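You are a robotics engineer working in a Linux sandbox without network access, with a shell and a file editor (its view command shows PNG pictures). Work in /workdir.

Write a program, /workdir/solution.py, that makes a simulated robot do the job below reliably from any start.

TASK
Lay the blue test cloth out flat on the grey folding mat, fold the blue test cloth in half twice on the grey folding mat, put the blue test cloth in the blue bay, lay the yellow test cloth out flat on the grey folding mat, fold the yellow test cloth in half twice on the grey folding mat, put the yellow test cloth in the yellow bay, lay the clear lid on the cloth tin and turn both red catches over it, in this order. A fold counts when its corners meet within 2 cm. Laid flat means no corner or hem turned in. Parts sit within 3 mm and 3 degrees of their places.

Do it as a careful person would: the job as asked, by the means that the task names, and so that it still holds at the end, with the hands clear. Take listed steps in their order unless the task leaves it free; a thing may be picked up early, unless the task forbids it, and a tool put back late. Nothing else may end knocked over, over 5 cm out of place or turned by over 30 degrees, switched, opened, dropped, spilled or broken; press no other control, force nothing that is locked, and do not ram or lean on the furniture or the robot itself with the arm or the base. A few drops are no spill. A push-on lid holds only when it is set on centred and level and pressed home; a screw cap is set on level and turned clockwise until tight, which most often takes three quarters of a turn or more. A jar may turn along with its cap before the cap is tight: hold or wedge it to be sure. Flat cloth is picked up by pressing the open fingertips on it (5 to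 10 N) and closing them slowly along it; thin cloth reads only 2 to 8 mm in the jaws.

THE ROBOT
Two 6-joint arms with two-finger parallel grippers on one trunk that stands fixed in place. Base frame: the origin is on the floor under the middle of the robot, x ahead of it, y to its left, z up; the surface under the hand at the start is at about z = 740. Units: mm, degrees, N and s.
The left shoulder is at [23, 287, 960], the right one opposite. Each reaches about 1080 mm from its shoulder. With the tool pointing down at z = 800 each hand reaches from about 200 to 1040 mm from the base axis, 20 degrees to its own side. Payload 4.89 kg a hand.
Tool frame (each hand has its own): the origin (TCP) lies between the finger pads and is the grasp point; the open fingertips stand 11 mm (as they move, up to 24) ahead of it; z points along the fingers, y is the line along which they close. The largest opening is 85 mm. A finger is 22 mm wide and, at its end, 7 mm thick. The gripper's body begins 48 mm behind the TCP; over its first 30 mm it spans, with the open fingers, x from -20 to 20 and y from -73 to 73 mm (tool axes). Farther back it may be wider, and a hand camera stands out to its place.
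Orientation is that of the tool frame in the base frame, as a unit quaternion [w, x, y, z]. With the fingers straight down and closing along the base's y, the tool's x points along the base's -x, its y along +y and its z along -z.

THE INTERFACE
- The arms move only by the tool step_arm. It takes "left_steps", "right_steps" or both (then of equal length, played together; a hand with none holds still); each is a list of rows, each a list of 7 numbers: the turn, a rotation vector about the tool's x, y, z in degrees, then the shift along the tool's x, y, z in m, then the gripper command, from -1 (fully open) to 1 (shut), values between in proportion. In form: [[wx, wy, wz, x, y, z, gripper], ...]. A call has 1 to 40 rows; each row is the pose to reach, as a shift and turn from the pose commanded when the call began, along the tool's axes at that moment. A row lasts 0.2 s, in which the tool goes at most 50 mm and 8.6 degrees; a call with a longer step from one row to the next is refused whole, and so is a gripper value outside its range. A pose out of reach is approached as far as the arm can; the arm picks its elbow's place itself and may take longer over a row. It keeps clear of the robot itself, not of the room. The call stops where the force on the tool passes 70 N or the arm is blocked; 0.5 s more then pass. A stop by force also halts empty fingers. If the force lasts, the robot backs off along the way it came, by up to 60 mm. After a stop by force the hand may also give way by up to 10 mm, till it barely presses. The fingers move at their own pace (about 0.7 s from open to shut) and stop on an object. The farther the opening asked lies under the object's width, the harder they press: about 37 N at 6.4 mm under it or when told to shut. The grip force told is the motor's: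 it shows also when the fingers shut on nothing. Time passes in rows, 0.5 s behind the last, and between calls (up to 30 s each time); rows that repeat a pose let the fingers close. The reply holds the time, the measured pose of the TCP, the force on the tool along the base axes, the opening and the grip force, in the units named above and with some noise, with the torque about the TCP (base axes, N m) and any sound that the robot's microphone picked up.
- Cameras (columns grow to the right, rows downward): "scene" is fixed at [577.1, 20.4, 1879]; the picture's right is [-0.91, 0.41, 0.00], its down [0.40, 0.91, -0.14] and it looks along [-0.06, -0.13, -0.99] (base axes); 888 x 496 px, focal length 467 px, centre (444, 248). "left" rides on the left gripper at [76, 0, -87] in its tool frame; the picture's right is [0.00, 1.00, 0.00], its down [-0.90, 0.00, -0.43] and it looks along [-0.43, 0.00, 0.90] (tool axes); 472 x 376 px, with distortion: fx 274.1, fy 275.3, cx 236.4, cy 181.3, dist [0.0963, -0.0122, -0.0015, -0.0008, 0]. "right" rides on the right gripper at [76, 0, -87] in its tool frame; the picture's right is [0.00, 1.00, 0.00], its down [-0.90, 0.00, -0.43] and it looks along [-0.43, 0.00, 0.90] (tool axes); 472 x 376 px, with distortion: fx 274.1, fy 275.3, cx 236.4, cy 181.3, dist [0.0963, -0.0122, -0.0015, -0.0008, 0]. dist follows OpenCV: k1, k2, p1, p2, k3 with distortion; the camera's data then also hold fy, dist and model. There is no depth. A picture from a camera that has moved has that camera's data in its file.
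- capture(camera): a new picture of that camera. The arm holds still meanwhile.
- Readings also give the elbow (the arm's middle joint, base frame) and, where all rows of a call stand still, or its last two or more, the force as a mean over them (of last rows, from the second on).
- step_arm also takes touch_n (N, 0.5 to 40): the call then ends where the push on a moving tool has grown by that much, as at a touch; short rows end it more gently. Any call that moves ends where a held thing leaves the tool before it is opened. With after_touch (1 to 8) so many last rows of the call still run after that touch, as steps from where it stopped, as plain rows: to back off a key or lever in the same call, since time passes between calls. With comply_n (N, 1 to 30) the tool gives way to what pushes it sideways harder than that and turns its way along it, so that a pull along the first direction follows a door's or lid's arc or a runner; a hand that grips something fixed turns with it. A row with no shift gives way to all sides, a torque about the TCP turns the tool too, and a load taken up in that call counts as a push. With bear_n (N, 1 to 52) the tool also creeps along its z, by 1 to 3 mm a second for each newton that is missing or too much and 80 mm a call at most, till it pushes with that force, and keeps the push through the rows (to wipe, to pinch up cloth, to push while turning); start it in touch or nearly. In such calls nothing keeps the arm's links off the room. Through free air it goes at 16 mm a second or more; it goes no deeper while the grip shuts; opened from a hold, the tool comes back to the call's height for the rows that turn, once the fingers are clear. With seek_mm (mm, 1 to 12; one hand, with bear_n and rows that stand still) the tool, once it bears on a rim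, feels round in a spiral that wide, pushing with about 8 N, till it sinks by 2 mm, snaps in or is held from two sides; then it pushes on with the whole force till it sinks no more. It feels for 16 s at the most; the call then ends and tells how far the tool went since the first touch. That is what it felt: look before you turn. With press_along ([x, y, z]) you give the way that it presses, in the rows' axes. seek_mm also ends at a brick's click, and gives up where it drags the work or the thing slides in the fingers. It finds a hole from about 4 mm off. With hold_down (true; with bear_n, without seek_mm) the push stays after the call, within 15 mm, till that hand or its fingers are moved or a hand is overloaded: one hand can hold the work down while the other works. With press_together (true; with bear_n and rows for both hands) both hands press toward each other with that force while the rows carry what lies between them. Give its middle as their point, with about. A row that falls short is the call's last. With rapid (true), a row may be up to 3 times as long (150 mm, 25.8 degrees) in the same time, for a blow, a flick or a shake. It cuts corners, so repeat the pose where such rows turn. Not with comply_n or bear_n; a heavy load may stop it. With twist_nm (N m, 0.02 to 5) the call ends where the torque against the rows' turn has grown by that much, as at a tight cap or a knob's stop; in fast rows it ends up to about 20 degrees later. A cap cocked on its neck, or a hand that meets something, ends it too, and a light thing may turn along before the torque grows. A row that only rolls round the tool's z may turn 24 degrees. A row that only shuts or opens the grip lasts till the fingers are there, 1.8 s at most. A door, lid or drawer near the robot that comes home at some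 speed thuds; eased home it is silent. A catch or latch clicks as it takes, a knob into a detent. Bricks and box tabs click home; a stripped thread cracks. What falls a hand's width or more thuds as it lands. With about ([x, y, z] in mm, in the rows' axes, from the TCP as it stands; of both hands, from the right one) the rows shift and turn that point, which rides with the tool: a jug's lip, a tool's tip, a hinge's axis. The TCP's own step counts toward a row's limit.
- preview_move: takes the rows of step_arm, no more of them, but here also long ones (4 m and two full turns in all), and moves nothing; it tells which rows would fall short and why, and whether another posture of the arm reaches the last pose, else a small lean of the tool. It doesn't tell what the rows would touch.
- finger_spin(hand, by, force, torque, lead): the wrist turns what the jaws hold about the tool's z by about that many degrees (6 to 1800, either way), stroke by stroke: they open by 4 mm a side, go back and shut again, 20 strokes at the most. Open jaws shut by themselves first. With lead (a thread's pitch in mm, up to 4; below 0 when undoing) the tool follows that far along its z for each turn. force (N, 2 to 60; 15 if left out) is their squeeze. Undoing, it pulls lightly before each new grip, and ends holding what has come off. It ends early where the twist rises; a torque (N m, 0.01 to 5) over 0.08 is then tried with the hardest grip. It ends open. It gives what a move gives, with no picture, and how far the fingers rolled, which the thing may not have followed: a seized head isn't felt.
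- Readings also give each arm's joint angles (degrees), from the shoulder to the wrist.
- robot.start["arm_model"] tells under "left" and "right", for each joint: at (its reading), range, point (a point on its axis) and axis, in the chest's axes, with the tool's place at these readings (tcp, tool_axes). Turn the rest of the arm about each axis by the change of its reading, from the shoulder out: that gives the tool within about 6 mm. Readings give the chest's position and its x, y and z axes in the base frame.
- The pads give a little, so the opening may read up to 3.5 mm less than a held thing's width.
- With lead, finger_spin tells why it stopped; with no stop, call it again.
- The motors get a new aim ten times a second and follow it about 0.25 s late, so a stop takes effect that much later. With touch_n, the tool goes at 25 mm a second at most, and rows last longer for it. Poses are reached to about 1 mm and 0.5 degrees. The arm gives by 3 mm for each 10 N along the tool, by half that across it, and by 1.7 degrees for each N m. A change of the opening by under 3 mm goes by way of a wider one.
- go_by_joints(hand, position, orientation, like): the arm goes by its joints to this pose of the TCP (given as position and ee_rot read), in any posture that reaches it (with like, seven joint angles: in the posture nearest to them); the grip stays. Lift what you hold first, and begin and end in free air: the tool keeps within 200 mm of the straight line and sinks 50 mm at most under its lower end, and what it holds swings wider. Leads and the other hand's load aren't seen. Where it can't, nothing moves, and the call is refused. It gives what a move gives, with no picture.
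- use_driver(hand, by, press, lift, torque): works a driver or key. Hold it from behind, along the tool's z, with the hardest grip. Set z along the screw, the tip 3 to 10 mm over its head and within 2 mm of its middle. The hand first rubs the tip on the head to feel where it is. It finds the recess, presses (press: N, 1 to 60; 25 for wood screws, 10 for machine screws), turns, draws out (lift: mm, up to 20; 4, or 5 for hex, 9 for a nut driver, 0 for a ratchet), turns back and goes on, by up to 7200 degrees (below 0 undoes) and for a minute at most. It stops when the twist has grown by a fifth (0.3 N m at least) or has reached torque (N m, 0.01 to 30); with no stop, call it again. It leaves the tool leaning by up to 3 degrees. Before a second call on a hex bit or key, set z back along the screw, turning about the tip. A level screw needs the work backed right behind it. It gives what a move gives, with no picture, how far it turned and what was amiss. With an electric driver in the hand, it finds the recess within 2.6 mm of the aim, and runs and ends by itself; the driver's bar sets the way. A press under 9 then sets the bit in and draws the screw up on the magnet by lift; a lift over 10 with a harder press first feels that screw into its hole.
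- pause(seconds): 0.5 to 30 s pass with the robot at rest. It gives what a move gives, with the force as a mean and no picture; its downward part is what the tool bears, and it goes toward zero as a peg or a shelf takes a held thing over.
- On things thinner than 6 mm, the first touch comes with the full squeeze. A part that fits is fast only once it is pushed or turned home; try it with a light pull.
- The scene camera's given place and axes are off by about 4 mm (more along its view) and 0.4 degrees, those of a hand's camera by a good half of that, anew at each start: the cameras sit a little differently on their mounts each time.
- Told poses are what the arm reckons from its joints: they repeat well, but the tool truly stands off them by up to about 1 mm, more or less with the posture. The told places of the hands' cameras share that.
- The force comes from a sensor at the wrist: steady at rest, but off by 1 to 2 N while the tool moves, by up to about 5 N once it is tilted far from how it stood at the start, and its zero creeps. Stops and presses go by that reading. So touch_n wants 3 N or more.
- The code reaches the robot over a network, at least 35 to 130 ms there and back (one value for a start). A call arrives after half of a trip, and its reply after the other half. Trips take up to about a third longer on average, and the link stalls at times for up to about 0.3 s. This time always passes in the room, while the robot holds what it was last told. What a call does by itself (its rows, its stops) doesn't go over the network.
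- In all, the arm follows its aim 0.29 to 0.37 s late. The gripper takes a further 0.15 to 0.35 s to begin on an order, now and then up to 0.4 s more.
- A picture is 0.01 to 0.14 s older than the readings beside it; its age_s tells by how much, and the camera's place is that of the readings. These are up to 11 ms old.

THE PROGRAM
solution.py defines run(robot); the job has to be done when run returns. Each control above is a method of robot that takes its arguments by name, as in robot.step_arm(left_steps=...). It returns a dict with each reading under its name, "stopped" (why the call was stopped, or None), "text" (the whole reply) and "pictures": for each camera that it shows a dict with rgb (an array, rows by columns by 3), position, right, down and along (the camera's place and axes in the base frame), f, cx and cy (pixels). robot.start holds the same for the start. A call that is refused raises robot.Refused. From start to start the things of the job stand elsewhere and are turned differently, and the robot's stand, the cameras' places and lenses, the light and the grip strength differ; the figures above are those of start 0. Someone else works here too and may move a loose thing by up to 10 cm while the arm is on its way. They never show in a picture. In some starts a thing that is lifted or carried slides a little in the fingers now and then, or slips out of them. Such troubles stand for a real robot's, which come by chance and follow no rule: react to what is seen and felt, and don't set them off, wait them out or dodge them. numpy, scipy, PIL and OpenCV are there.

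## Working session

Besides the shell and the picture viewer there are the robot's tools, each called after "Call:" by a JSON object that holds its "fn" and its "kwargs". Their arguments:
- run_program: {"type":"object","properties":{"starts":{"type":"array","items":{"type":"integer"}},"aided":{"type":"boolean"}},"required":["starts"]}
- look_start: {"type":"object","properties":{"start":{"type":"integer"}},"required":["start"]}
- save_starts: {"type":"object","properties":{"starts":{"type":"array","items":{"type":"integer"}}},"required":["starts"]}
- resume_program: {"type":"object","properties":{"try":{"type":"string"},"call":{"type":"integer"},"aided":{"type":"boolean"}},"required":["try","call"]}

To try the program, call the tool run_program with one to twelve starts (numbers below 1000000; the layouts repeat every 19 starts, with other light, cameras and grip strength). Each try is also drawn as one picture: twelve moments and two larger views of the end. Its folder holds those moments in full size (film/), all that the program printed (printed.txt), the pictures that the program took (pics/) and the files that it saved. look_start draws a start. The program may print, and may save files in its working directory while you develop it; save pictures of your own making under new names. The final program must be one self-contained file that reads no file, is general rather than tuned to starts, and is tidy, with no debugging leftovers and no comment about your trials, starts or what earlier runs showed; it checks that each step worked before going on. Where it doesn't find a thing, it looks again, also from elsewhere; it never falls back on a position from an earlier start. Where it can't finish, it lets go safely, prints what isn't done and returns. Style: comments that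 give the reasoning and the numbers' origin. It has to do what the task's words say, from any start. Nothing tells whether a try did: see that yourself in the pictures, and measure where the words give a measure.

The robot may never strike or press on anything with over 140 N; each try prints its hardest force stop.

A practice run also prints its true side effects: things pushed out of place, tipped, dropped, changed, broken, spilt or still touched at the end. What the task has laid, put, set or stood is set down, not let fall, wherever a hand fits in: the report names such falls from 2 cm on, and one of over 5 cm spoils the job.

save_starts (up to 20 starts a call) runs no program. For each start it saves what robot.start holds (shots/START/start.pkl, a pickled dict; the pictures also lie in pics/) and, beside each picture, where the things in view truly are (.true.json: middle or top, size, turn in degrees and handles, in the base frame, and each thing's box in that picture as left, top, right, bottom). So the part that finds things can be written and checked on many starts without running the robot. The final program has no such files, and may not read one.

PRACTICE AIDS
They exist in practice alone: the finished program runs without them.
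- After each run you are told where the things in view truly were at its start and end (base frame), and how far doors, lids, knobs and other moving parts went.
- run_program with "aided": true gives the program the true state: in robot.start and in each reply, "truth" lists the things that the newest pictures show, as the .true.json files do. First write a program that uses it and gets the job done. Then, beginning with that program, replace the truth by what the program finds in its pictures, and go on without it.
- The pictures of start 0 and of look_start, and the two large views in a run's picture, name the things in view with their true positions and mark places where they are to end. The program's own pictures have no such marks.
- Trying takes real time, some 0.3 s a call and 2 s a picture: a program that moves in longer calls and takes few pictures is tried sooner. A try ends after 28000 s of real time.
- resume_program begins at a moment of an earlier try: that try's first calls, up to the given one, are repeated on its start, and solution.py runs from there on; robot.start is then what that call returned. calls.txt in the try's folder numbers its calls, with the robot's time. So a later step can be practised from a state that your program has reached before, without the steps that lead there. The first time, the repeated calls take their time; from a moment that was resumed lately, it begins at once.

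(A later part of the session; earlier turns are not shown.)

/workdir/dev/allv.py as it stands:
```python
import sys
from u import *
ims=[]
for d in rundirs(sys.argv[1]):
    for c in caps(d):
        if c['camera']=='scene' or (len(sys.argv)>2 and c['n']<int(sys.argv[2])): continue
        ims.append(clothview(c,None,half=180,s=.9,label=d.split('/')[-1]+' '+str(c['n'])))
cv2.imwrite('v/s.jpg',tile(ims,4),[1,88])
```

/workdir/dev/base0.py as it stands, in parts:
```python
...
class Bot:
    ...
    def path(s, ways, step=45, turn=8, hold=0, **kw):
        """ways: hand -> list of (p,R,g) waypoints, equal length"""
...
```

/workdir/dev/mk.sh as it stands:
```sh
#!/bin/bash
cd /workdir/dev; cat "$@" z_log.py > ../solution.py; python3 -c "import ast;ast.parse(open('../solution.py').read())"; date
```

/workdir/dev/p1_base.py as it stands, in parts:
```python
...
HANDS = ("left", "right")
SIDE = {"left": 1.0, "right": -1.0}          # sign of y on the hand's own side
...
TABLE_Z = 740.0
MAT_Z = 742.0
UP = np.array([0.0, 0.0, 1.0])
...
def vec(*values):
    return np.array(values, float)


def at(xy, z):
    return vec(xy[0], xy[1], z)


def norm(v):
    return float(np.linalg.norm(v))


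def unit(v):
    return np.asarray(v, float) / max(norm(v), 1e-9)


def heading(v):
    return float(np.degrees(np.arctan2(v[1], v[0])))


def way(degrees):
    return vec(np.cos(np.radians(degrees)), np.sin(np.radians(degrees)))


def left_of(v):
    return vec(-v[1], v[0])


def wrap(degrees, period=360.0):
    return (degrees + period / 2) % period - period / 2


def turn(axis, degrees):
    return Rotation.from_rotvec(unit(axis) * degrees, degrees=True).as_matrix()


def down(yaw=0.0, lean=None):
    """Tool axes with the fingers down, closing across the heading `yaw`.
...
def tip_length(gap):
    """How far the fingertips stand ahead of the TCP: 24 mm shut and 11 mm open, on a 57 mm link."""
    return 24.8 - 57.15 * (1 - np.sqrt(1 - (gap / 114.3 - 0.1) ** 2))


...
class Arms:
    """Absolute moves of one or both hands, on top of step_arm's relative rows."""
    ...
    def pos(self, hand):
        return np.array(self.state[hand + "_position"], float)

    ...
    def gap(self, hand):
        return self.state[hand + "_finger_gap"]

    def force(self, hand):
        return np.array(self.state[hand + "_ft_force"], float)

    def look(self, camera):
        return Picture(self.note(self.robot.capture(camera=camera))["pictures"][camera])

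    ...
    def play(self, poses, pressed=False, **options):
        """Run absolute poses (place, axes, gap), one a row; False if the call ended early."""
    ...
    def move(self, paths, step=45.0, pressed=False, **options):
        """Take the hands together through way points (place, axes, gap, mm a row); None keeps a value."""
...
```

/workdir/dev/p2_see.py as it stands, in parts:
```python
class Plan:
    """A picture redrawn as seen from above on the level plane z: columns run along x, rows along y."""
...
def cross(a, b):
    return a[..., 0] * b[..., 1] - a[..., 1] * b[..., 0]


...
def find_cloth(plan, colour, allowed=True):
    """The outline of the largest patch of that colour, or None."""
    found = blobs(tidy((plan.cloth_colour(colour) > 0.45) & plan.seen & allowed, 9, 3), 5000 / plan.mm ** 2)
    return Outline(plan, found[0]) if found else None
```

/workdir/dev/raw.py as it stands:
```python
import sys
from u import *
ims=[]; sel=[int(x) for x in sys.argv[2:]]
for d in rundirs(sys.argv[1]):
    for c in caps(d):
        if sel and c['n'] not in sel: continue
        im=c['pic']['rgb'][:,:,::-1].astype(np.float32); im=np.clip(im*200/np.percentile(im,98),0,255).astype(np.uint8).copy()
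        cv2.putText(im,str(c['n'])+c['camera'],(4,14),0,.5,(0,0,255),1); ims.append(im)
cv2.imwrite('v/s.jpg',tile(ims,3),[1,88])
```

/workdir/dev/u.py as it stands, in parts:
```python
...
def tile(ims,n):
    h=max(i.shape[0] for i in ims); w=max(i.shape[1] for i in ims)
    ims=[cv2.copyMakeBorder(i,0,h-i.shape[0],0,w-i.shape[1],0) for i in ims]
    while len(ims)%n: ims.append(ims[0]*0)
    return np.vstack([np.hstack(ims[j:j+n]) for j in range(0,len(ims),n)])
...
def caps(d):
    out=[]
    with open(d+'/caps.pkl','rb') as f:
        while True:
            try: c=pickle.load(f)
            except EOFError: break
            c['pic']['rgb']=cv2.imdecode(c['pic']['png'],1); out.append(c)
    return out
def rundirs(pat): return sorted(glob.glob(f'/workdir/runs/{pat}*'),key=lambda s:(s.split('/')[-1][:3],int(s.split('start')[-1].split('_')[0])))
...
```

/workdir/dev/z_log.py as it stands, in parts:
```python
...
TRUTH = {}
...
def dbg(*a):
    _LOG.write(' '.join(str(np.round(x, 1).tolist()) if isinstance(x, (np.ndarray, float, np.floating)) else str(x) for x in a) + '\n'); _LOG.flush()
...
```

```bash
cd /workdir/dev; python3 - <<'EOF'
from u import *
ds=[];sides={}
for pat in ('007','008','009'):
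  for d in rundirs(pat):
    for c in caps(d):
        for n,t in c['truth'].items():
            if 'test cloth' in n and t['lies_open']>.6:
                oc=np.array(t['own_corners']); hc=np.array(t['corners'])
                for i in range(4):
                    if oc[i,2]<=744 and oc[i-1,2]<=744: sides.setdefault(d[-11:]+n[0],[]).append(round(np.linalg.norm(oc[i]-oc[i-1])))
                for h in hc:
                    if np.linalg.norm(oc-h,axis=1).min()>3 and h[2]<=745:
                        for o in oc:
                            if o[2]<=744: ds.append(np.linalg.norm(o-h))
print({k:max(v) for k,v in sides.items() if max(v)>260})
print(sorted(np.round(ds).astype(int).tolist()))
EOF
python3 - <<'EOF'
import sys; sys.path.insert(0,'/workdir/dev')
from u import *
c=caps(rundirs('012')[0])
ims=[]
for x in c:
    if x['n'] in (18,19,29):
        im=x['pic']['rgb'][:,:,::-1].astype(np.float32); im=np.clip(im*230/np.percentile(im,98),0,255).astype(np.uint8)
        ims.append(cv2.resize(im[100:376,100:380],None,fx=2,fy=2,interpolation=cv2.INTER_CUBIC))
cv2.imwrite('/workdir/dev/v/s.jpg',tile(ims,3),[1,90])
EOF
```

```text
{'/007_start0b': 269, '/007_start3y': 278, '/007_start4y': 276, '/007_start5b': 274, '/007_start9y': 276, '007_start15y': 278, '008_start19y': 273, '008_start22b': 271, '008_start23y': 273, '008_start28b': 275, '008_start33y': 273, '008_start35b': 274, '008_start38y': 278, '008_start41y': 276, '009_start19y': 263, '009_start22b': 269, '009_start23y': 263, '009_start28b': 263, '009_start30b': 271, '009_start33y': 277, '009_start38y': 266}
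[14, 14, 14, 14, 14, 15, 16, 16, 16, 16, 16, 16, 16, 16, 17, 17, 17, 17, 17, 17, 17, 17, 17, 17, 18, 26, 30, 32, 32, 33, 35, 35, 43, 44, 45, 46, 46, 49, 50, 50, 50, 51, 70, 70, 70, 70, 99, 153, 153, 153, 175, 182, 187, 192, 196, 200, 204, 208, 208, 211, 215, 216, 216, 217, 217, 219, 223, 225, 229, 230, 230, 230, 232, 235, 235, 235, 237, 238, 238, 245, 246, 248, 248, 249, 249, 250, 253, 253, 253, 256, 257, 260, 261, 263, 267, 267, 267, 268, 270, 275, 276, 276, 276, 278, 297, 305, 309, 314, 314, 322, 331, 333, 333, 333, 333, 334, 335, 335, 347, 347, 347, 360, 363]
```

View /workdir/dev/v/s.jpg

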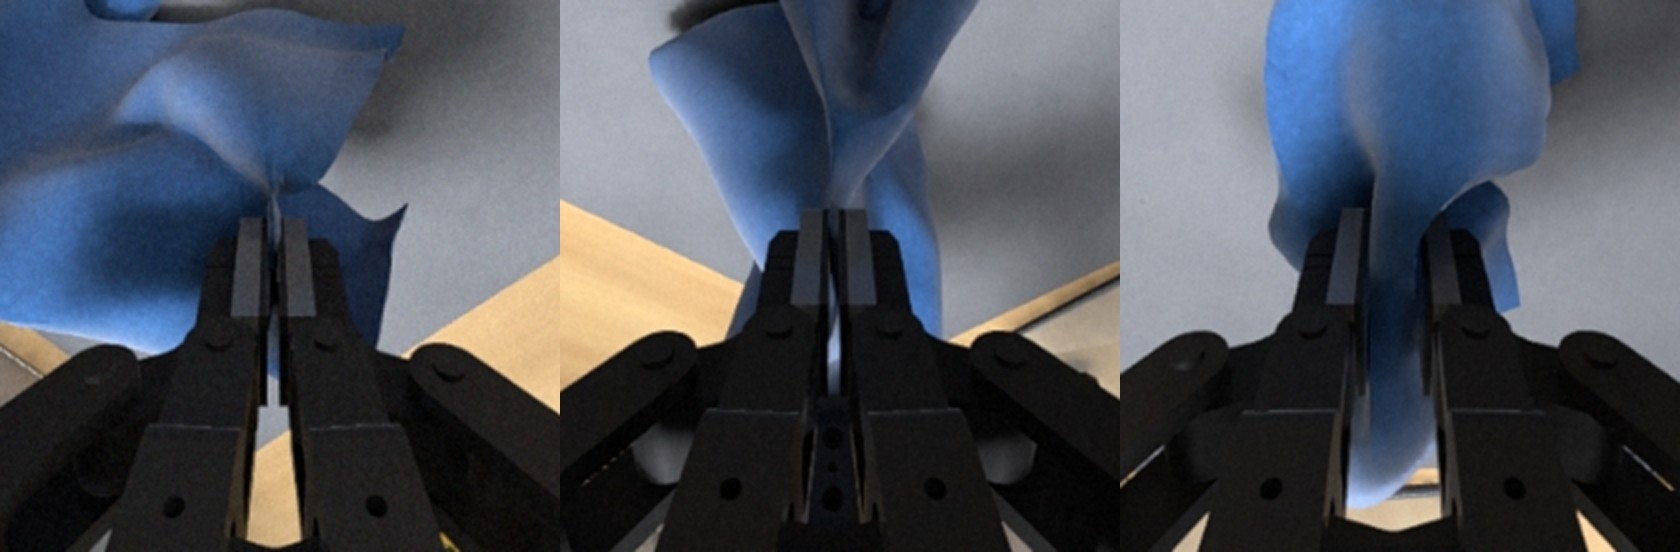

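```bash
cd /workdir; python3 - <<'EOF'
import pickle,json
s=pickle.load(open('shots/0/start.pkl','rb'))
print(s.keys())
for h in ('left','right'):
    m=s['arm_model'][h]
    print(h,{k:v for k,v in m.items() if k!='joints'})
    for j in m.get('joints',[]): print('  ',j)
for i in range(19):
    s=pickle.load(open(f'shots/{i}/start.pkl','rb')); print(i,s['chest position'],s['right_position'],s['left_position'],s['right_joint angles'][-1],s['pictures']['scene']['position'])
EOF
```

```text
dict_keys(['stopped', 'text', 'time_s', 'left_position', 'left_ee_rot', 'left_ft_force', 'left_ft_torque', 'left_finger_gap', 'left_gripper_force', 'left_joint angles', 'left_elbow', 'right_position', 'right_ee_rot', 'right_ft_force', 'right_ft_torque', 'right_finger_gap', 'right_gripper_force', 'right_joint angles', 'right_elbow', 'chest position', 'chest axes', 'pictures', 'arm_model'])
left {'at': [15.54, 8.23, 0.0, 98.66, 106.84, 89.93, 15.57], 'range': [[-170.0, 170.0], [-95.0, 112.0], [0.0, 0.0], [2.0, 164.0], [-66.0, 273.0], [-170.0, 170.0], [-175.0, 175.0]], 'point': [[60.0, 420.0, 0.0], [23.0, 287.0, 0.0], [23.0, 287.0, 0.0], [116.7, 397.0, 420.6], [478.1, 296.4, 306.7], [444.1, 174.1, 306.7], [540.3, 147.2, 206.6]], 'axis': [[0.0, 0.0, -1.0], [0.268, 0.9634, 0.0], [0.0, 0.0, 0.0], [0.268, 0.9634, 0.0], [-0.268, -0.9634, 0.0], [0.9634, -0.268, -0.0009], [0.0012, 0.0009, 1.0]], 'slides': [False, False, False, False, False, False, False], 'tcp': [540.1, 147.1, 64.6], 'tool_axes': [[-1.0, -0.0004, 0.0012], [-0.0005, 1.0, -0.0009], [-0.0012, -0.0009, -1.0]]}
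right {'at': [-11.95, -3.73, 0.0, 115.54, 111.75, 90.01, -11.93], 'range': [[-170.0, 170.0], [-95.0, 112.0], [0.0, 0.0], [2.0, 164.0], [-66.0, 273.0], [-170.0, 170.0], [-175.0, 175.0]], 'point': [[60.0, -420.0, 0.0], [88.6, -285.0, 0.0], [88.6, -285.0, 0.0], [34.4, -407.4, 424.1], [390.5, -482.8, 278.4], [416.8, -358.5, 278.4], [514.5, -379.2, 178.3]], 'axis': [[0.0, 0.0, 1.0], [0.207, 0.9783, 0.0], [0.0, 0.0, 0.0], [0.207, 0.9783, 0.0], [-0.207, -0.9783, 0.0], [-0.9783, 0.207, 0.0012], [-0.0012, 0.0, -1.0]], 'slides': [False, False, False, False, False, False, False], 'tcp': [514.3, -379.2, 36.2], 'tool_axes': [[-1.0, 0.0004, 0.0012], [0.0004, 1.0, 0.0], [-0.0012, 0.0, -1.0]]}
0 [-0.2, 0.0, 959.9] [514.5, -379.0, 996.3] [540.2, 147.1, 1024.6] -11.9 [ 577.1   20.4 1879. ]
1 [0.2, -0.0, 960.1] [669.4, -409.6, 1026.2] [617.4, 97.0, 1017.5] -11.7 [ 614.2 -170.5 2240.3]
2 [-0.1, -0.0, 960.0] [631.7, -469.6, 1018.7] [552.9, 90.9, 1046.5] -18.4 [ 492.7  -64.3 1868.6]
3 [0.1, 0.1, 960.0] [588.6, -423.5, 1052.8] [559.1, 39.2, 1040.3] -15.1 [ 787.6  238.6 1804.1]
4 [-0.0, -0.0, 960.1] [437.4, -351.7, 1036.1] [631.9, 70.5, 998.8] -10.1 [ 970.4 -270.6 2189.1]
5 [-0.0, -0.0, 959.8] [649.0, -370.2, 1016.7] [553.1, 92.7, 1092.3] -8.2 [ 675.4   13.  1898.4]
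6 [-0.1, -0.1, 960.0] [451.0, -333.2, 1052.5] [538.6, 155.1, 1024.5] -7.0 [ 724.4 -439.7 1831.9]
7 [0.0, -0.1, 960.2] [581.0, -422.1, 1059.7] [577.7, 159.9, 1062.7] -15.1 [ 286.1   86.9 1830.2]
8 [-0.0, -0.0, 959.8] [536.3, -389.1, 1088.7] [556.8, 60.4, 1020.0] -12.5 [ 571.5 -121.1 1888.4]
9 [-0.0, -0.1, 959.9] [531.1, -479.6, 1085.0] [561.0, 6.8, 1048.4] -23.7 [ 320.6 -195.1 1858.6]
10 [0.0, 0.1, 960.4] [557.6, -474.5, 982.9] [551.9, 98.4, 1010.5] -21.7 [ 470.7 -242.  1872. ]
11 [0.0, -0.1, 960.2] [629.6, -375.2, 1052.4] [538.9, 153.9, 1043.9] -9.0 [ 803.2  285.4 2186.6]
12 [0.1, -0.1, 960.0] [443.8, -438.1, 1032.6] [558.4, 42.7, 1023.1] -23.1 [ 519.5  -27.1 1872.6]
13 [0.1, -0.0, 959.9] [589.8, -416.5, 1075.8] [548.8, 116.5, 1091.3] -14.3 [ 823.7  113.8 1839.2]
14 [0.1, 0.0, 959.9] [599.2, -344.2, 1006.6] [546.2, 126.6, 1055.8] -6.2 [ 806.3    2.3 1850.9]
15 [0.1, -0.0, 959.9] [432.7, -356.0, 1045.7] [625.8, 185.6, 1064.0] -11.0 [ 442.3 -403.1 1806.2]
16 [0.2, -0.1, 960.1] [427.3, -362.4, 998.2] [550.5, 106.1, 1014.3] -12.3 [ 624.5  -42.9 1885.3]
17 [0.2, -0.1, 959.9] [500.4, -388.9, 1062.7] [547.9, 117.8, 1082.9] -13.6 [ 965.1  -87.9 1828.6]
18 [-0.1, -0.1, 960.0] [532.1, -401.7, 1067.8] [553.6, 86.6, 1075.2] -14.3 [ 453.3  282.3 2187.8]
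```

```bash
cd /workdir/dev; cat >> p1_base.py <<'EOF'

    def strain(self, hand, path):
        """Degrees by which a path comes too near the stretched elbow or the wrist's end stop; 0 if it is easy."""
        model = self.robot.start["arm_model"][hand]
        points, axes, known = (np.array(model[key], float) for key in ("point", "axis", "at"))
        joints = np.array(self.state[hand + "_joint angles"], float)
        worst = 0.0
        for place, goal, *_ in path:
            # Newton steps from the last posture follow the same branch as the moving arm.
            for _ in range(25):
                rot, shift, columns = np.eye(3), np.array(self.state["chest position"], float), []
                for point, axis, step in zip(points, axes, Rotation.from_rotvec(axes * (joints - known)[:, None], degrees=True).as_matrix()):
                    columns.append((rot @ point + shift, rot @ axis))
                    rot, shift = rot @ step, shift + rot @ (point - step @ point)
                tcp = rot @ model["tcp"] + shift
                error = np.r_[(place - tcp) / 300, Rotation.from_matrix(goal @ (rot @ np.transpose(model["tool_axes"])).T).as_rotvec()]
                if norm(error) < 0.005:
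                    break
                through, about = np.array(columns).transpose(1, 0, 2)
                jacobian = np.c_[np.cross(about, tcp - through) / 300, about].T
                change = jacobian.T @ np.linalg.solve(jacobian @ jacobian.T + 0.002 * np.eye(6), error)
                joints += np.degrees(change) * min(1.0, 0.6 / norm(change))
            worst = max(worst, 18 - joints[3], abs(joints[6]) - 167, 300 * norm(error) - 2)
        return worst
EOF
cat > t3.py <<'EOF'
import pickle,time
exec(open('p1_base.py').read())
class R: start=pickle.load(open('../shots/0/start.pkl','rb'))
a=Arms(R); t=time.time()
for h in HANDS:
    print(h,[(y,round(a.strain(h,[(vec(534,35,800),down(y/2)),(vec(534,35,800),down(y))]))) for y in range(-210,211,30)])
print([(x,round(a.strain('right',[(vec(x,-420,765),down(0))]))) for x in range(900,1020,15)])
print(a.strain('left',[(vec(698,-75,832),turn(at(left_of(way(-45)),0),25)@down(-135))]), time.time()-t)
EOF
python3 t3.py
```

```text
left [(-210, 17), (-180, 0), (-150, 0), (-120, 0), (-90, 0), (-60, 0), (-30, 0), (0, 0), (30, 0), (60, 0), (90, 0), (120, 0), (150, 9), (180, 39), (210, 69)]
right [(-210, 75), (-180, 45), (-150, 15), (-120, 0), (-90, 0), (-60, 0), (-30, 0), (0, 0), (30, 0), (60, 0), (90, 0), (120, 0), (150, 0), (180, 0), (210, 11)]
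[(900, 0), (915, 0), (930, 0), (945, 0), (960, 0), (975, 0), (990, 19), (1005, 26)]
17.13077327658532 0.07196164131164551
```

```bash
cd /workdir/dev; cat > x10.py <<'EOF'

def cloth(name): return TRUTH[name + ' test cloth']
def corners(name): return np.array(cloth(name)['own_corners'])
def tell(name, tag=''): dbg('TRUE', tag, name, corners(name), str(cloth(name)['lies_open']), cloth(name)['top_z'])

def tips(place, axes, gap, step=None):
    """The way point that puts the fingertips, not the TCP, at this place."""
    return place - axes[:, 2] * tip_length(gap), axes, gap, step

class Grip:
    """Fingers start `wide` apart round `start` and meet at `end`."""
    def __init__(s, start, end, wide, yaw, lean=vec(0, 0), more=vec(0, 0)):
        s.start, s.end, s.wide, s.yaw, s.lean, s.more, s.press = start, end, wide, wrap(yaw, 180), lean, more, 1.5
        s.floor = MAT_Z
    def axes(s, gap=0): return down(s.yaw, s.lean + s.more * (1 - gap / s.wide) ** 2)
    def pose(s, gap, lift, step=None):
        r = s.axes(gap)
        z = s.floor + lift + 11 * abs(r[2, 0]) + (gap / 2 + 3) * abs(r[2, 1])
        return tips(at(s.end + (s.start - s.end) * gap / s.wide, z), r, gap, step)
    def face(s, yaw):
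        s.yaw = yaw + wrap(s.yaw - yaw, 180); return s
def pinch(spot, ridge, wide=45, lean=vec(0, 0)): return Grip(spot, spot, wide, heading(ridge), lean)
def plough(rim, inward, depth=39, margin=12, toe=1.0, more=0):
    return Grip(rim + inward * (depth - margin) / 2, rim + inward * depth, depth + margin, heading(inward) + 90, inward * toe, inward * more)
def grey_of(pic, mat):
    pl = Plan(pic, mat, vec(175, 230), mm=4); ok = pl.seen & (np.hypot(pl.red, pl.blue) < 0.25)
    return np.median(pl.rgb[ok], 0)
def oblong(o, u):
    """corners of the outline's four-sided fit: (-u,+v), (-u,-v), (u,-v), (u,+v)"""
    (cx, cy), (w, h), ang = cv2.minAreaRect(o.points.astype(np.float32))
    u = way(heading(u) + wrap(ang - heading(u), 90)); c = vec(cx, cy)
    v = left_of(u); lines = []
    for n, t in ((-u, v), (-v, u), (u, v), (v, u)):
        d = (o.points - c) @ n; s_ = (o.points - c) @ t
        sel = (d > 0.7 * d.max()) & (np.abs(s_) < 0.75 * np.abs(s_).max())
        k = np.polyfit(s_[sel], d[sel], 1); lines.append((n - k[0] * t, k[1]))
    return np.array([c + np.linalg.solve([lines[i - 1][0], lines[i][0]], [lines[i - 1][1], lines[i][1]]) for i in range(4)])

class Job:
    def __init__(s, robot):
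        s.arms = Arms(robot); s.robot = robot; s.grey = {}
        if 'grey folding mat' not in TRUTH: s.arms.look('scene')
        s.mat = np.array(TRUTH['grey folding mat']['top'][:2])
        s.rng = np.random.default_rng(int(abs(s.arms.pos('right').sum() * 100) + 1000 * robot.start.get('pictures', {}).get('scene', {}).get('f', 0)))
    def park(s, h): return (at(s.mat + vec(-120, SIDE[h]*340), 1020), down(0), None)
    def view(s, xy, height=460, lean=-10):
        a = s.arms; axes = down(0, vec(lean, 0))
        cam = at(xy, MAT_Z) - height / np.cos(np.radians(16+lean)) * (down(0, vec(lean+16, 0))[:, 2])
        tcp = cam - axes @ vec(76, 0, -87)
        a.move({'right': [(tcp, axes, 85)], 'left': [s.park('left')]})
        pic = a.look('right')
        if 'right' not in s.grey: s.grey['right'] = grey_of(pic, s.mat)
        return pic
    def see(s, colour, xy=None, **kw):
        xy = s.mat if xy is None else xy
        pic = s.view(xy, **kw); pl = Plan(pic, xy, vec(260, 300), grey=s.grey["right"], z=MAT_Z+3)
        return find_cloth(pl, colour, pl.xy[..., 1] > s.mat[1] - 262)
    def take(s, grips, force=6.0, stride=9):
        a = s.arms
        for g in grips.values():
            if np.any(np.abs(g.start - s.mat) > (183, 238)): g.floor = TABLE_Z
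        if not a.move({h: [g.pose(g.wide, 80), g.pose(g.wide, 25), ()] for h, g in grips.items()}): dbg('short'); return False
        zero = {h: a.force(h)[2] for h in grips}
        for k in range(4):
            if not a.move({h: [g.pose(g.wide, -g.press, 9), (), ()] for h, g in grips.items()}, pressed=k > 0): return False
            felt = {h: a.force(h)[2] - zero[h] for h in grips}
            for h, g in grips.items(): g.press += 2.0 if felt[h] < 1 else (force - felt[h]) / 3.0
            if min(felt.values()) >= 1: break
        n = int(round(max(g.wide for g in grips.values()) / stride))
        shares = list(np.linspace(1, 0, n + 1)) + [0]
        for k in range(3):
            if a.play({h: [g.pose(g.wide * t0, -g.press * (0.5 + 0.5 * min(1, 3 * t0)))[:2] + (g.wide * t1,) for t0, t1 in zip(shares, shares[1:])] for h, g in grips.items()}, pressed=True): break
            now = max(a.gap(h) / g.wide for h, g in grips.items())
            shares = [now] + [t for t in shares if t < now - 0.07 or t == 0]
        a.move({h: [g.pose(0, 20, 12)] for h, g in grips.items()}, pressed=True)
        dbg('GRIP', *[a.gap(h) for h in grips], 'press', *[g.press for g in grips.values()])
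        return all(a.gap(h) > 1.0 for h in grips)
    def release(s, hands, onward=vec(0, 0), gap=28):
        a = s.arms
        a.move({h: [(None, None, gap), (), (a.pos(h) + at(onward * 30, 20), None, None, 20), (a.pos(h) + at(onward * 30, 70),)] for h in hands})
    def fetch(s, colour):
        a = s.arms
        if not s.grey: s.view(s.mat)
        for k in range(4):
            c = np.array(cloth(colour)['centre'][:2])
            o = s.see(colour, c, lean=10, height=380)
            k = min(o.corners, key=lambda k: abs(k.angle - 85) + 0.1 * norm(k.tip - vec(60, -420)) + 15 * s.rng.random() + 5 * max(0, norm(k.tip - vec(60, -420)) - 880))
            g = plough(k.tip, k.inward, 42)
            if s.take({'right': g}): break
            s.release(['right'])
        m = s.mat
        a.move({'right': [(at(g.end - vec(60, 0), 950),), (at(m + vec(30, 230), 1130), down(0)), (), (), tips(at(m + vec(0, -170), 765), down(0, vec(0, 20)), 0, 35)]})
        held = [a.pos('right')[:2]]
        s.release(['right'], vec(0, -1))
        return held
    def spread(s, o, pair, kind='B', depth=39, tilt=25, high=28, back=0, wide=60):
        a = s.arms; m = s.mat
        l, r = sorted(pair, key=lambda k: -k.tip[1] + 0.15 * k.tip[0])
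        sense = 1 if cross(l.tip - r.tip, o.centre - r.tip) > 0 else -1
        e = unit(l.tip - r.tip); n = sense * left_of(e)
        if kind == 'E': grips = {'left': plough(l.tip - 10 * e, n, depth), 'right': plough(r.tip + 10 * e, n, depth)}
        elif kind == 'S': grips = {h: pinch(k.tip + depth * k.inward, k.inward, wide) for h, k in zip(HANDS, (l, r))}
        else: grips = {'left': plough(l.tip, l.inward, depth), 'right': plough(r.tip, r.inward, depth)}
        pts = {h: g.end for h, g in grips.items()}
        rho = wrap(90 - heading(pts['left'] - pts['right']))
        mid = (pts['left'] + pts['right']) / 2; w = norm(pts['left'] - pts['right']) / 2
        best = None
        for fl in (-180, 0, 180):
            for fr in (-180, 0, 180):
                y = {'left': grips['left'].yaw + fl, 'right': grips['right'].yaw + fr}
                cam = {h: pts[h] - 85 * way(y[h]) for h in HANDS}
                gap_ = min(norm(cam['left'] - cam['right']) + 20, norm(cam['left'] - pts['right']), norm(cam['right'] - pts['left']))
                ext = max(max(SIDE[h] * v - 130, -SIDE[h] * v - 172) for h in HANDS for v in (y[h], y[h] + rho))
                cost = sum(abs(y[h] + rho / 2) for h in HANDS) + 8 * max(0, 140 - gap_) + 50 * max(0, ext)
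                if best is None or cost < best[0]: best = cost, y
        yaw = best[1]
        for h in HANDS: grips[h].yaw = yaw[h]
        dbg('PAIR', l.tip, r.tip, 'ang', l.angle, r.angle, 'rho', rho, 'sense', sense)
        if not s.take(grips):
            s.release(HANDS); return None
        x0 = max(m[0] - 220, 250) if sense > 0 else min(m[0] + 190, 745)
        goal = vec(x0, m[1] + 20)
        path = {h: [] for h in HANDS}
        for t, z in ((0.0, 850), (0.15, 950), (0.4, 1020), (0.7, 1045), (1, 1045)):
            for h in HANDS:
                path[h].append((at(mid + t * (goal - mid) + SIDE[h] * (w - 4) * way(90 - rho * (1 - t)), z), down(yaw[h] + rho * t)))
        if not a.move(path): dbg('short hang')
        for k in range(3):
            if a.force('right')[1] - a.force('left')[1] > 1.5 or min(a.gap(h) for h in HANDS) < 1: break
            if a.move({h: [(at(goal + vec(0, SIDE[h] * 180), 1045), None, None, 3.5)] for h in HANDS}, touch_n=3.0): break
        w = (a.pos('left')[1] - a.pos('right')[1]) / 2
        pull = (a.force('right')[1] - a.force('left')[1]) / 2
        dbg('WIDTH', 2 * w, pull, a.gap('left'), a.gap('right'))
        w -= min(6, 1 + pull * 1.2)
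        x1 = m[0] + sense * (135 - depth - 0.3 * high)
        y = lambda h: goal[1] + SIDE[h] * w
        ax = lambda h, t: down(yaw[h] + rho, vec(-sense * tilt * t, 0))
        if not a.move({h: [tips(vec(x0, y(h), 1000), ax(h, 0), 0), tips(vec(x1 - sense * 40, y(h), 800), ax(h, 1), 0, 35), tips(vec(x1, y(h), 777), ax(h, 1), 0, 20), tips(vec(x1 - sense * back, y(h), 742 + high), ax(h, 1), 0, 12)] for h in HANDS}): dbg('short lay')
        held = [vec(x1, y(h)) for h in HANDS]
        s.release(HANDS, vec(sense, 0) * (kind != 'S'), 28 if kind != 'S' else 40)
        return held
    def choose(s, o, held):
        ks = o.corners
        def depth(p):
            return norm(p - held[0]) if len(held) == 1 else abs(cross(unit(held[1] - held[0]), p - held[0]))
        deep = max(depth(k.tip) for k in ks)
        def true(k):
            p = np.exp(-((k.angle - 90) / 28) ** 2) * (0.5 + 0.5 * min(1, min(k.edges) / 70))
            return p * (1.0 if depth(k.tip) > deep - 15 else 0.7 if depth(k.tip) > 0.4 * deep else 0.35) + 0.03
        best = None
        for i, p in enumerate(ks):
            for q in ks[:i]:
                d = norm(p.tip + 36 * p.inward - q.tip - 36 * q.inward)
                if d < 115 or d > 400: continue
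                n = len(o.points); gapn = abs(p.index - q.index); arc = 2 * min(gapn, n - gapn)
                v = true(p) * true(q) * (1 if d < 245 else 0.25) * (1 if arc < 310 else 0.5) * np.exp(0.3 * s.rng.normal())
                if best is None or v > best[0]: best = v, (p, q)
        return best[1] if best else None
    def drape(s, grips, colour, spin, goal, d, hang=122, high=14, tilt=25, drag=30, look=False):
        """lift the held crease, turn it by spin, lay it with its middle at goal, moving along d"""
        a = s.arms
        mid = np.mean([g.end for g in grips.values()], 0)
        def pose(h, c, z, t, k=0, step=None):
            T = turn(UP, spin * t); g = grips[h]
            return tips(at(c, z) + T @ at(g.end - mid, 0), turn(at(left_of(d), 0), tilt * k) @ T @ g.axes(), 0, step)
        top = MAT_Z + hang + 30
        start = goal - d * (hang + drag)
        ok = a.move({h: [pose(h, mid, MAT_Z + hang * 0.7, 0, 0, 25), pose(h, mid, top, 0, 0, 25)] for h in grips})
        for cam in (look or ['scene']): a.look(cam)
        tell(colour, 'hang'); dbg('GAPS', *[a.gap(h) for h in grips])
        ok = a.move({h: [pose(h, start, top, 1, 0, 30), (), pose(h, goal - d * 50, MAT_Z + high + 18, 1, .8, 25), pose(h, goal, MAT_Z + high, 1, 1, 18)] for h in grips})
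        if not ok: dbg('short drape')
        s.release(list(grips), d, 24)
    def fold1(s, o, colour, spin=45, wide=45, inset=12, force=6, **kw):
        q = oblong(o, vec(1, 0)); L, R = (q[0] + q[3]) / 2, (q[1] + q[2]) / 2; e = unit(L - R); yaw = heading(e)
        grips = {'left': pinch(L - inset * e, e, wide).face(-90), 'right': pinch(R + inset * e, e, wide).face(90)}
        dbg('FOLD1', q)
        if not s.take(grips, force, 7):
            s.release(HANDS); return False
        d = -way(spin)
        s.drape(grips, colour, spin - (yaw - 90), s.mat + d * 55, d, **kw)
        return True
    def fold2(s, o, colour, kind='P', wide=45, depth=39, force=6):
        q = oblong(o, way(45)); R, L = (q[0] + q[1]) / 2, (q[3] + q[2]) / 2; e = unit(L - R)
        dbg('FOLD2', q)
        if kind == 'P': grips = {'left': plough(L, -e, depth, toe=2, more=8).face(-45), 'right': pinch(R + 14 * e, e, wide, e * 8).face(45)}
        else: grips = {'left': pinch(L - 12 * e, e, wide, -e * 3).face(-135), 'right': pinch(R + 14 * e, e, wide, e * 8).face(45)}
        if not s.take(grips, force, 7):
            s.release(HANDS); return False
        d = -left_of(e)
        s.drape(grips, colour, 0, s.mat + d * 60, d, look=['right'])
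        return True
    def carry(s, o, colour, kind='P', depth=39, tilt=28):
        a = s.arms
        q = oblong(o, way(-45)); rim = (q[2] + q[3]) / 2; d = left_of(unit(q[2] - q[3])); d *= np.sign(d @ way(-45))
        size = norm(rim - (q[0] + q[1]) / 2); dbg('CARRY', q)
        if kind == 'P': g = plough(rim, -d, depth, toe=2).face(45); lead = depth
        else: g = pinch(rim - 14 * d, d, 45).face(-45); lead = 14
        if not s.take({'right': g}, 6, 7):
            s.release(['right']); return False
        bay = np.array(TRUTH[colour + ' bay']['top'][:2]); spin = -90 - heading(d)
        T = lambda xy, z, t, st=None, k=1: tips(at(xy, z), down(g.yaw + spin * k, vec(0, -t)), 0, st)
        L = size - lead
        a.move({'right': [T(g.end - d * 20, 800, 0, 20, 0), T(g.end - d * 50, 765 + L, 0, 25, 0)]}); a.look('scene'); tell(colour, 'hang')
        y = lambda v: bay + vec(0, v)
        end = -size / 2 + lead - 4
        ok = a.move({'right': [T(y(125), 768 + L, 0, 30), (), T(y(20), 812, tilt * .7, 20), T(y(end + 12), 785, tilt, 15), T(y(end), 764, tilt, 12)]})
        if not ok: dbg('short bay')
        p = a.pos('right')
        a.move({'right': [(None, None, 24), (), (p + vec(0, 0, 30), None, None, 12), (p + vec(0, 60, 150),)]})
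        a.move({'right': [(at(bay + vec(-100, 110), 1000), down(0, vec(0, -20)), 85)]}); a.look('right'); tell(colour, 'bay')
        return True
EOF
cat > e10.py <<'EOF'
def run(robot):
    j = Job(robot); a = j.arms
    a.look('right'); colour = 'blue'
    o = j.see(colour); tell(colour, 'it')
    j.fold1(o, colour)
    o = j.see(colour); tell(colour, 'fold1')
    j.fold2(o, colour)
    o = j.see(colour); tell(colour, 'fold2')
    j.carry(o, colour)
EOF
./mk.sh p1_base.py p2_see.py x10.py e10.py
```

```text
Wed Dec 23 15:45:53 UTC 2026
```

Call:
{"fn": "resume_program", "kwargs": {"try": "009_start34", "call": 46, "aided": true}}

```text
start 34: the program ran to its end; ended at 187 s after 33 calls; force stops 0; side effects: none; picture: runs/017_start34/film.png
truly, at the start (base frame, mm): blue test cloth middle [859.0, 57.0, 754.0], its own corners [[763.0, 61.0, 741.0], [733.0, 14.0, 741.0], [908.0, -65.0, 764.0], [946.0, 132.0, 745.0]], 40% lying open; grey folding mat top [545.0, -82.0, 742.0], turned -90.0 degrees; blue bay top [500.0, -442.0, 744.0], turned -90.0 degrees; yellow test cloth middle [898.0, -245.0, 754.0], its own corners [[877.0, -188.0, 740.0], [816.0, -260.0, 754.0], [954.0, -347.0, 741.0], [977.0, -232.0, 741.0]], 28% lying open; yellow bay top [680.0, -442.0, 744.0], turned -90.0 degrees; clear tin lid middle [650.0, 274.0, 757.0], turned -84.0 degrees; front turn catch middle [398.0, -438.0, 800.0], turned to -0.0 degrees (shut 0.0, open 90.0); cloth tin middle [590.0, -442.0, 765.0], turned -90.0 degrees; back turn catch middle [782.0, -438.0, 800.0], turned to 0.0 degrees (shut 0.0, open 90.0)
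truly, at the end (base frame, mm): blue test cloth middle [486.0, -440.0, 754.0], its own corners [[501.0, -354.0, 755.0], [496.0, -354.0, 755.0], [577.0, -426.0, 749.0], [532.0, -369.0, 752.0]], 26% lying open; grey folding mat top [545.0, -82.0, 742.0], turned -90.0 degrees; blue bay top [500.0, -442.0, 744.0], turned -90.0 degrees; yellow test cloth middle [898.0, -245.0, 754.0], its own corners [[877.0, -188.0, 740.0], [816.0, -260.0, 754.0], [954.0, -347.0, 741.0], [977.0, -232.0, 741.0]], 28% lying open; yellow bay top [680.0, -442.0, 744.0], turned -90.0 degrees; clear tin lid middle [650.0, 274.0, 757.0], turned -84.0 degrees; front turn catch middle [398.0, -438.0, 800.0], turned to 0.0 degrees (shut 0.0, open 90.0); cloth tin middle [590.0, -442.0, 765.0], turned -90.0 degrees; back turn catch middle [782.0, -438.0, 800.0], turned to 0.0 degrees (shut 0.0, open 90.0)
truly, parts that move: front turn catch turns from 0 (shut) to 90 (open) degrees: -0 at the start, -0 to -0 on the way, 0 at the end; back turn catch turns from 0 (shut) to 90 (open) degrees: 0 at the start, 0 to 0 on the way, 0 at the end
```

```bash
cd /workdir; grep -E "^[A-Za-z]|STOP|reach" runs/017*/log.txt | cut -c1-200; cd dev; rm -f v/s.jpg; python3 allv.py 017 4
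```

```text
TRUE it blue [[404.0, 67.0, 747.0], [412.0, -195.0, 752.0], [668.0, -198.0, 751.0], [670.0, 60.0, 753.0]] 1.0 758.0
FOLD1 [[405.0, 69.9], [406.5, -203.8], [670.0, -199.2], [675.0, 73.3]]
GRIP 2.1 2.1 press 1.2 1.4
TRUE hang blue [[525.0, 66.0, 777.0], [530.0, -193.0, 780.0], [545.0, -203.0, 779.0], [559.0, 56.0, 775.0]] 0.08 909.0
GAPS 2.1 2.1
TRUE fold1 blue [[493.0, 54.0, 743.0], [666.0, -136.0, 743.0], [684.0, -133.0, 750.0], [495.0, 52.0, 753.0]] 0.5 760.0
FOLD2 [[399.8, -37.6], [594.6, -232.3], [690.2, -133.7], [495.2, 57.7]]
GRIP 2.3 2.3 press 2.4 1.6
TRUE hang blue [[498.0, -63.0, 743.0], [555.0, -132.0, 743.0], [616.0, -62.0, 811.0], [570.0, -16.0, 810.0]] 0.16 910.0
GAPS 2.3 2.3
TRUE fold2 blue [[495.0, -56.0, 742.0], [512.0, -73.0, 743.0], [615.0, -35.0, 743.0], [543.0, -3.0, 743.0]] 0.25 780.0
CARRY [[573.9, 15.9], [439.0, -81.1], [548.7, -174.0], [642.6, -103.2]]
GRIP 2.8 press 2.5
TRUE hang blue [[501.0, -57.0, 743.0], [523.0, -75.0, 743.0], [601.0, -48.0, 788.0], [537.0, -19.0, 758.0]] 0.13 900.0
TRUE bay blue [[501.0, -354.0, 755.0], [496.0, -354.0, 755.0], [577.0, -426.0, 749.0], [532.0, -369.0, 752.0]] 0.26 791.0
```

View /workdir/dev/v/s.jpg

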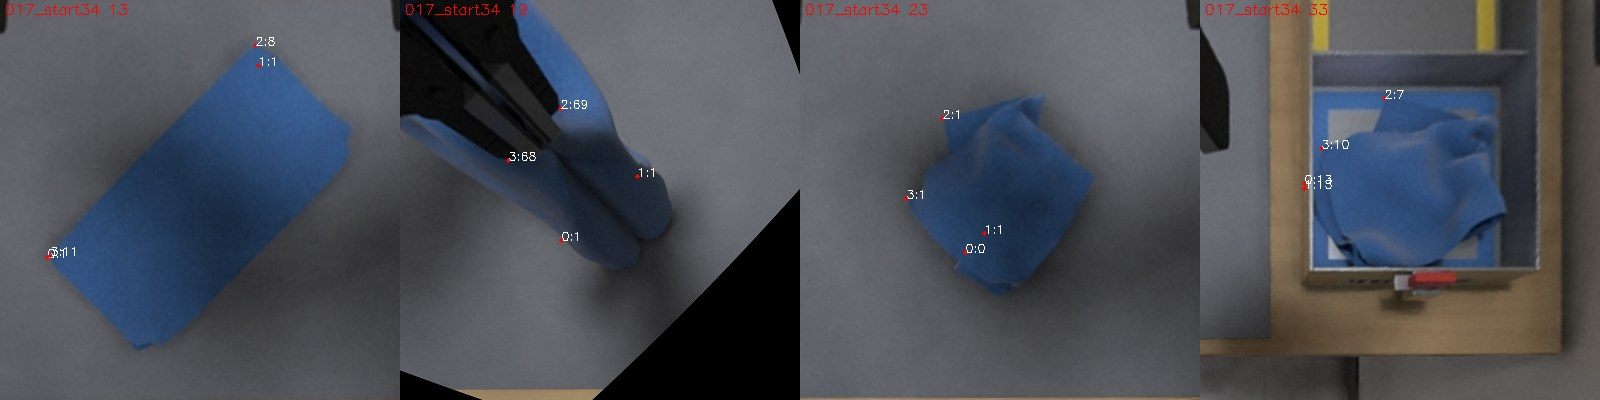

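```bash
cd /workdir/dev; grep -B4 "^GRIP 2.3" ../runs/017*/log.txt | cut -c1-260; python3 - <<'EOF'
s=open('x10.py').read()
s=s.replace("""        a.move({h: [g.pose(0, 20, 12)] for h, g in grips.items()}, pressed=True)
""","""        if s.spy: a.look('scene'); tell(s.spy, 'shut')
        a.move({h: [g.pose(0, 20, 12)] for h, g in grips.items()}, pressed=True)
        if s.spy: [a.look(h) for h in grips]; tell(s.spy, 'up')
""").replace("class Job:\n","class Job:\n    spy = None\n")
s=s.replace("for k in range(3):\n            if a.play","for k in range(5):\n            if a.play")
open('x10.py','w').write(s)
EOF
cat > e10.py <<'EOF'
def run(robot):
    j = Job(robot); a = j.arms
    a.look('right'); colour = 'blue'
    o = j.see(colour); tell(colour, 'it')
    j.fold1(o, colour)
    o = j.see(colour); tell(colour, 'fold1'); j.spy = colour
    j.fold2(o, colour, 'T', 80, force=8)
    o = j.see(colour); tell(colour, 'fold2')
EOF
./mk.sh p1_base.py p2_see.py x10.py e10.py
```

```text
[14 92s t=148.2] step_arm 12  l:[584.0, -45.9, 788.1] F[-0.2, 0.6, 0.9] T[-0.09, -0.02] g51.3/0.1 r:[504.3, -127.5, 790.7] F[-0.1, 0.1, 0.0] T[-0.01, 0.0] g45.3/0.0
[15 96s t=149.9] step_arm 5  l:[584.2, -47.4, 764.0] F[-0.4, 0.1, 4.1] T[0.0, -0.1] g51.3/0.4 r:[505.1, -127.2, 765.6] F[-1.2, -0.6, 5.6] T[-0.07, -0.02] g45.5/0.6
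[16 107s t=152.6] step_arm 8  l:[569.5, -62.6, 767.5] F[2.1, 2.6, 4.9] T[-0.1, -0.03] g2.3/5.0 r:[505.3, -126.6, 768.4] F[0.1, 0.9, 5.5] T[0.02, 0.03] g6.9/3.0
[17 114s t=154.4] step_arm 2  l:[568.5, -63.3, 786.4] F[0.0, 0.5, 0.5] T[-0.05, -0.01] g2.3/4.6 r:[504.6, -127.3, 787.1] F[0.0, -0.2, -1.1] T[0.04, -0.01] g2.3/20.7
GRIP 2.3 2.3 press 2.4 1.6
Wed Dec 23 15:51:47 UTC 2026
```

Call:
{"fn": "resume_program", "kwargs": {"try": "009_start34", "call": 46, "aided": true}}

```text
start 34: the program ran to its end; ended at 174 s after 26 calls; force stops 0; side effects: none; picture: runs/018_start34/film.png
truly, at the start (base frame, mm): blue test cloth middle [859.0, 57.0, 754.0], its own corners [[763.0, 61.0, 741.0], [733.0, 14.0, 741.0], [908.0, -65.0, 764.0], [946.0, 132.0, 745.0]], 40% lying open; grey folding mat top [545.0, -82.0, 742.0], turned -90.0 degrees; blue bay top [500.0, -442.0, 744.0], turned -90.0 degrees; yellow test cloth middle [898.0, -245.0, 754.0], its own corners [[877.0, -188.0, 740.0], [816.0, -260.0, 754.0], [954.0, -347.0, 741.0], [977.0, -232.0, 741.0]], 28% lying open; yellow bay top [680.0, -442.0, 744.0], turned -90.0 degrees; clear tin lid middle [650.0, 274.0, 757.0], turned -84.0 degrees; front turn catch middle [398.0, -438.0, 800.0], turned to -0.0 degrees (shut 0.0, open 90.0); cloth tin middle [590.0, -442.0, 765.0], turned -90.0 degrees; back turn catch middle [782.0, -438.0, 800.0], turned to 0.0 degrees (shut 0.0, open 90.0)
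truly, at the end (base frame, mm): blue test cloth middle [538.0, -99.0, 749.0], its own corners [[466.0, -48.0, 743.0], [494.0, -29.0, 751.0], [567.0, -23.0, 760.0], [552.0, -17.0, 768.0]], 31% lying open; grey folding mat top [545.0, -82.0, 742.0], turned -90.0 degrees; blue bay top [500.0, -442.0, 744.0], turned -90.0 degrees; yellow test cloth middle [898.0, -245.0, 754.0], its own corners [[877.0, -188.0, 740.0], [816.0, -260.0, 754.0], [954.0, -347.0, 741.0], [977.0, -232.0, 741.0]], 28% lying open; yellow bay top [680.0, -442.0, 744.0], turned -90.0 degrees; clear tin lid middle [650.0, 274.0, 757.0], turned -84.0 degrees
truly, parts that move: front turn catch turns from 0 (shut) to 90 (open) degrees: -0 at the start, -0 to -0 on the way, -0 at the end; back turn catch turns from 0 (shut) to 90 (open) degrees: 0 at the start, 0 to 0 on the way, 0 at the end
```

```bash
cd /workdir; sed -n '/TRUE fold1/,$p' runs/018*/log.txt | grep -v capture | cut -c1-230; cd dev; rm -f v/s.jpg; python3 raw.py 018 13 18 19 20 21 22 23 24 25 26 27 28 29
```

```text
TRUE fold1 blue [[488.0, 44.0, 743.0], [666.0, -137.0, 743.0], [685.0, -133.0, 750.0], [498.0, 52.0, 759.0]] 0.51 759.0
FOLD2 [[399.3, -35.2], [594.5, -231.6], [691.7, -133.3], [494.6, 57.7]]
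[14 71s t=148.9] step_arm 20  l:[586.9, -44.5, 780.5] F[-0.5, 0.5, 0.7] T[-0.06, -0.07] g80.0/0.1 r:[505.5, -125.5, 781.8] F[0.0, 0.1, -0.3] T[0.0, 0.01] g80.5/0.0
[15 75s t=150.6] step_arm 5  l:[585.8, -45.5, 756.8] F[0.3, 2.1, 7.8] T[0.04, -0.01] g81.2/2.5 r:[505.5, -124.4, 756.7] F[0.4, -1.4, 4.5] T[0.05, 0.13] g80.7/1.5
[16 114s t=159.5] step_arm 12  l:[586.0, -45.2, 768.5] F[-2.4, 2.3, 8.1] T[0.06, 0.01] g2.8/12.4 r:[505.6, -126.1, 768.7] F[2.0, -1.2, 4.5] T[0.04, -0.1] g7.6/3.2
TRUE shut blue [[484.0, 39.0, 743.0], [659.0, -147.0, 743.0], [660.0, -107.0, 743.0], [525.0, 27.0, 752.0]] 0.44 765.0
[18 125s t=161.3] step_arm 2  l:[585.6, -45.0, 786.5] F[-0.5, 0.5, 0.8] T[-0.06, -0.08] g2.8/12.6 r:[504.5, -125.8, 788.0] F[0.1, 0.1, -0.8] T[0.02, 0.0] g3.2/20.5
TRUE up blue [[481.0, 34.0, 743.0], [653.0, -148.0, 743.0], [656.0, -108.0, 743.0], [524.0, 23.0, 752.0]] 0.42 782.0
GRIP 2.8 3.2 press 1.8 2.6
[21 139s t=163.5] step_arm 6  l:[586.2, -44.2, 918.8] F[-0.4, 0.6, 0.2] T[-0.12, -0.08] g2.8/12.7 r:[505.0, -125.8, 918.4] F[0.3, -0.8, -1.0] T[0.06, -0.01] g3.2/21.1
TRUE hang blue [[493.0, -66.0, 743.0], [567.0, -81.0, 760.0], [600.0, -53.0, 793.0], [572.0, -31.0, 800.0]] 0.12 912.0
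GAPS 2.8 3.2
[23 170s t=167.5] step_arm 16  l:[634.3, -93.1, 777.8] F[-0.1, 0.7, 0.6] T[-0.15, -0.06] g2.8/11.9 r:[553.5, -172.9, 777.3] F[-1.3, 0.9, 1.1] T[-0.09, -0.14] g3.2/20.9
[24 179s t=170.0] step_arm 6  l:[655.5, -114.8, 848.6] F[0.2, 0.3, -0.2] T[-0.07, -0.01] g23.7/0.0 r:[574.3, -195.0, 847.7] F[-0.7, 0.9, 0.4] T[-0.13, -0.12] g23.9/0.0
[25 184s t=174.3] step_arm 17  l:[424.8, 258.9, 1019.1] F[-0.1, 0.3, 0.2] T[-0.05, -0.02] g23.7/0.1 r:[556.1, -81.2, 1102.9] F[-0.6, -0.6, -0.4] T[0.07, -0.09] g85.1/0.1
TRUE fold2 blue [[466.0, -48.0, 743.0], [494.0, -29.0, 751.0], [567.0, -23.0, 760.0], [552.0, -17.0, 768.0]] 0.31 768.0
```

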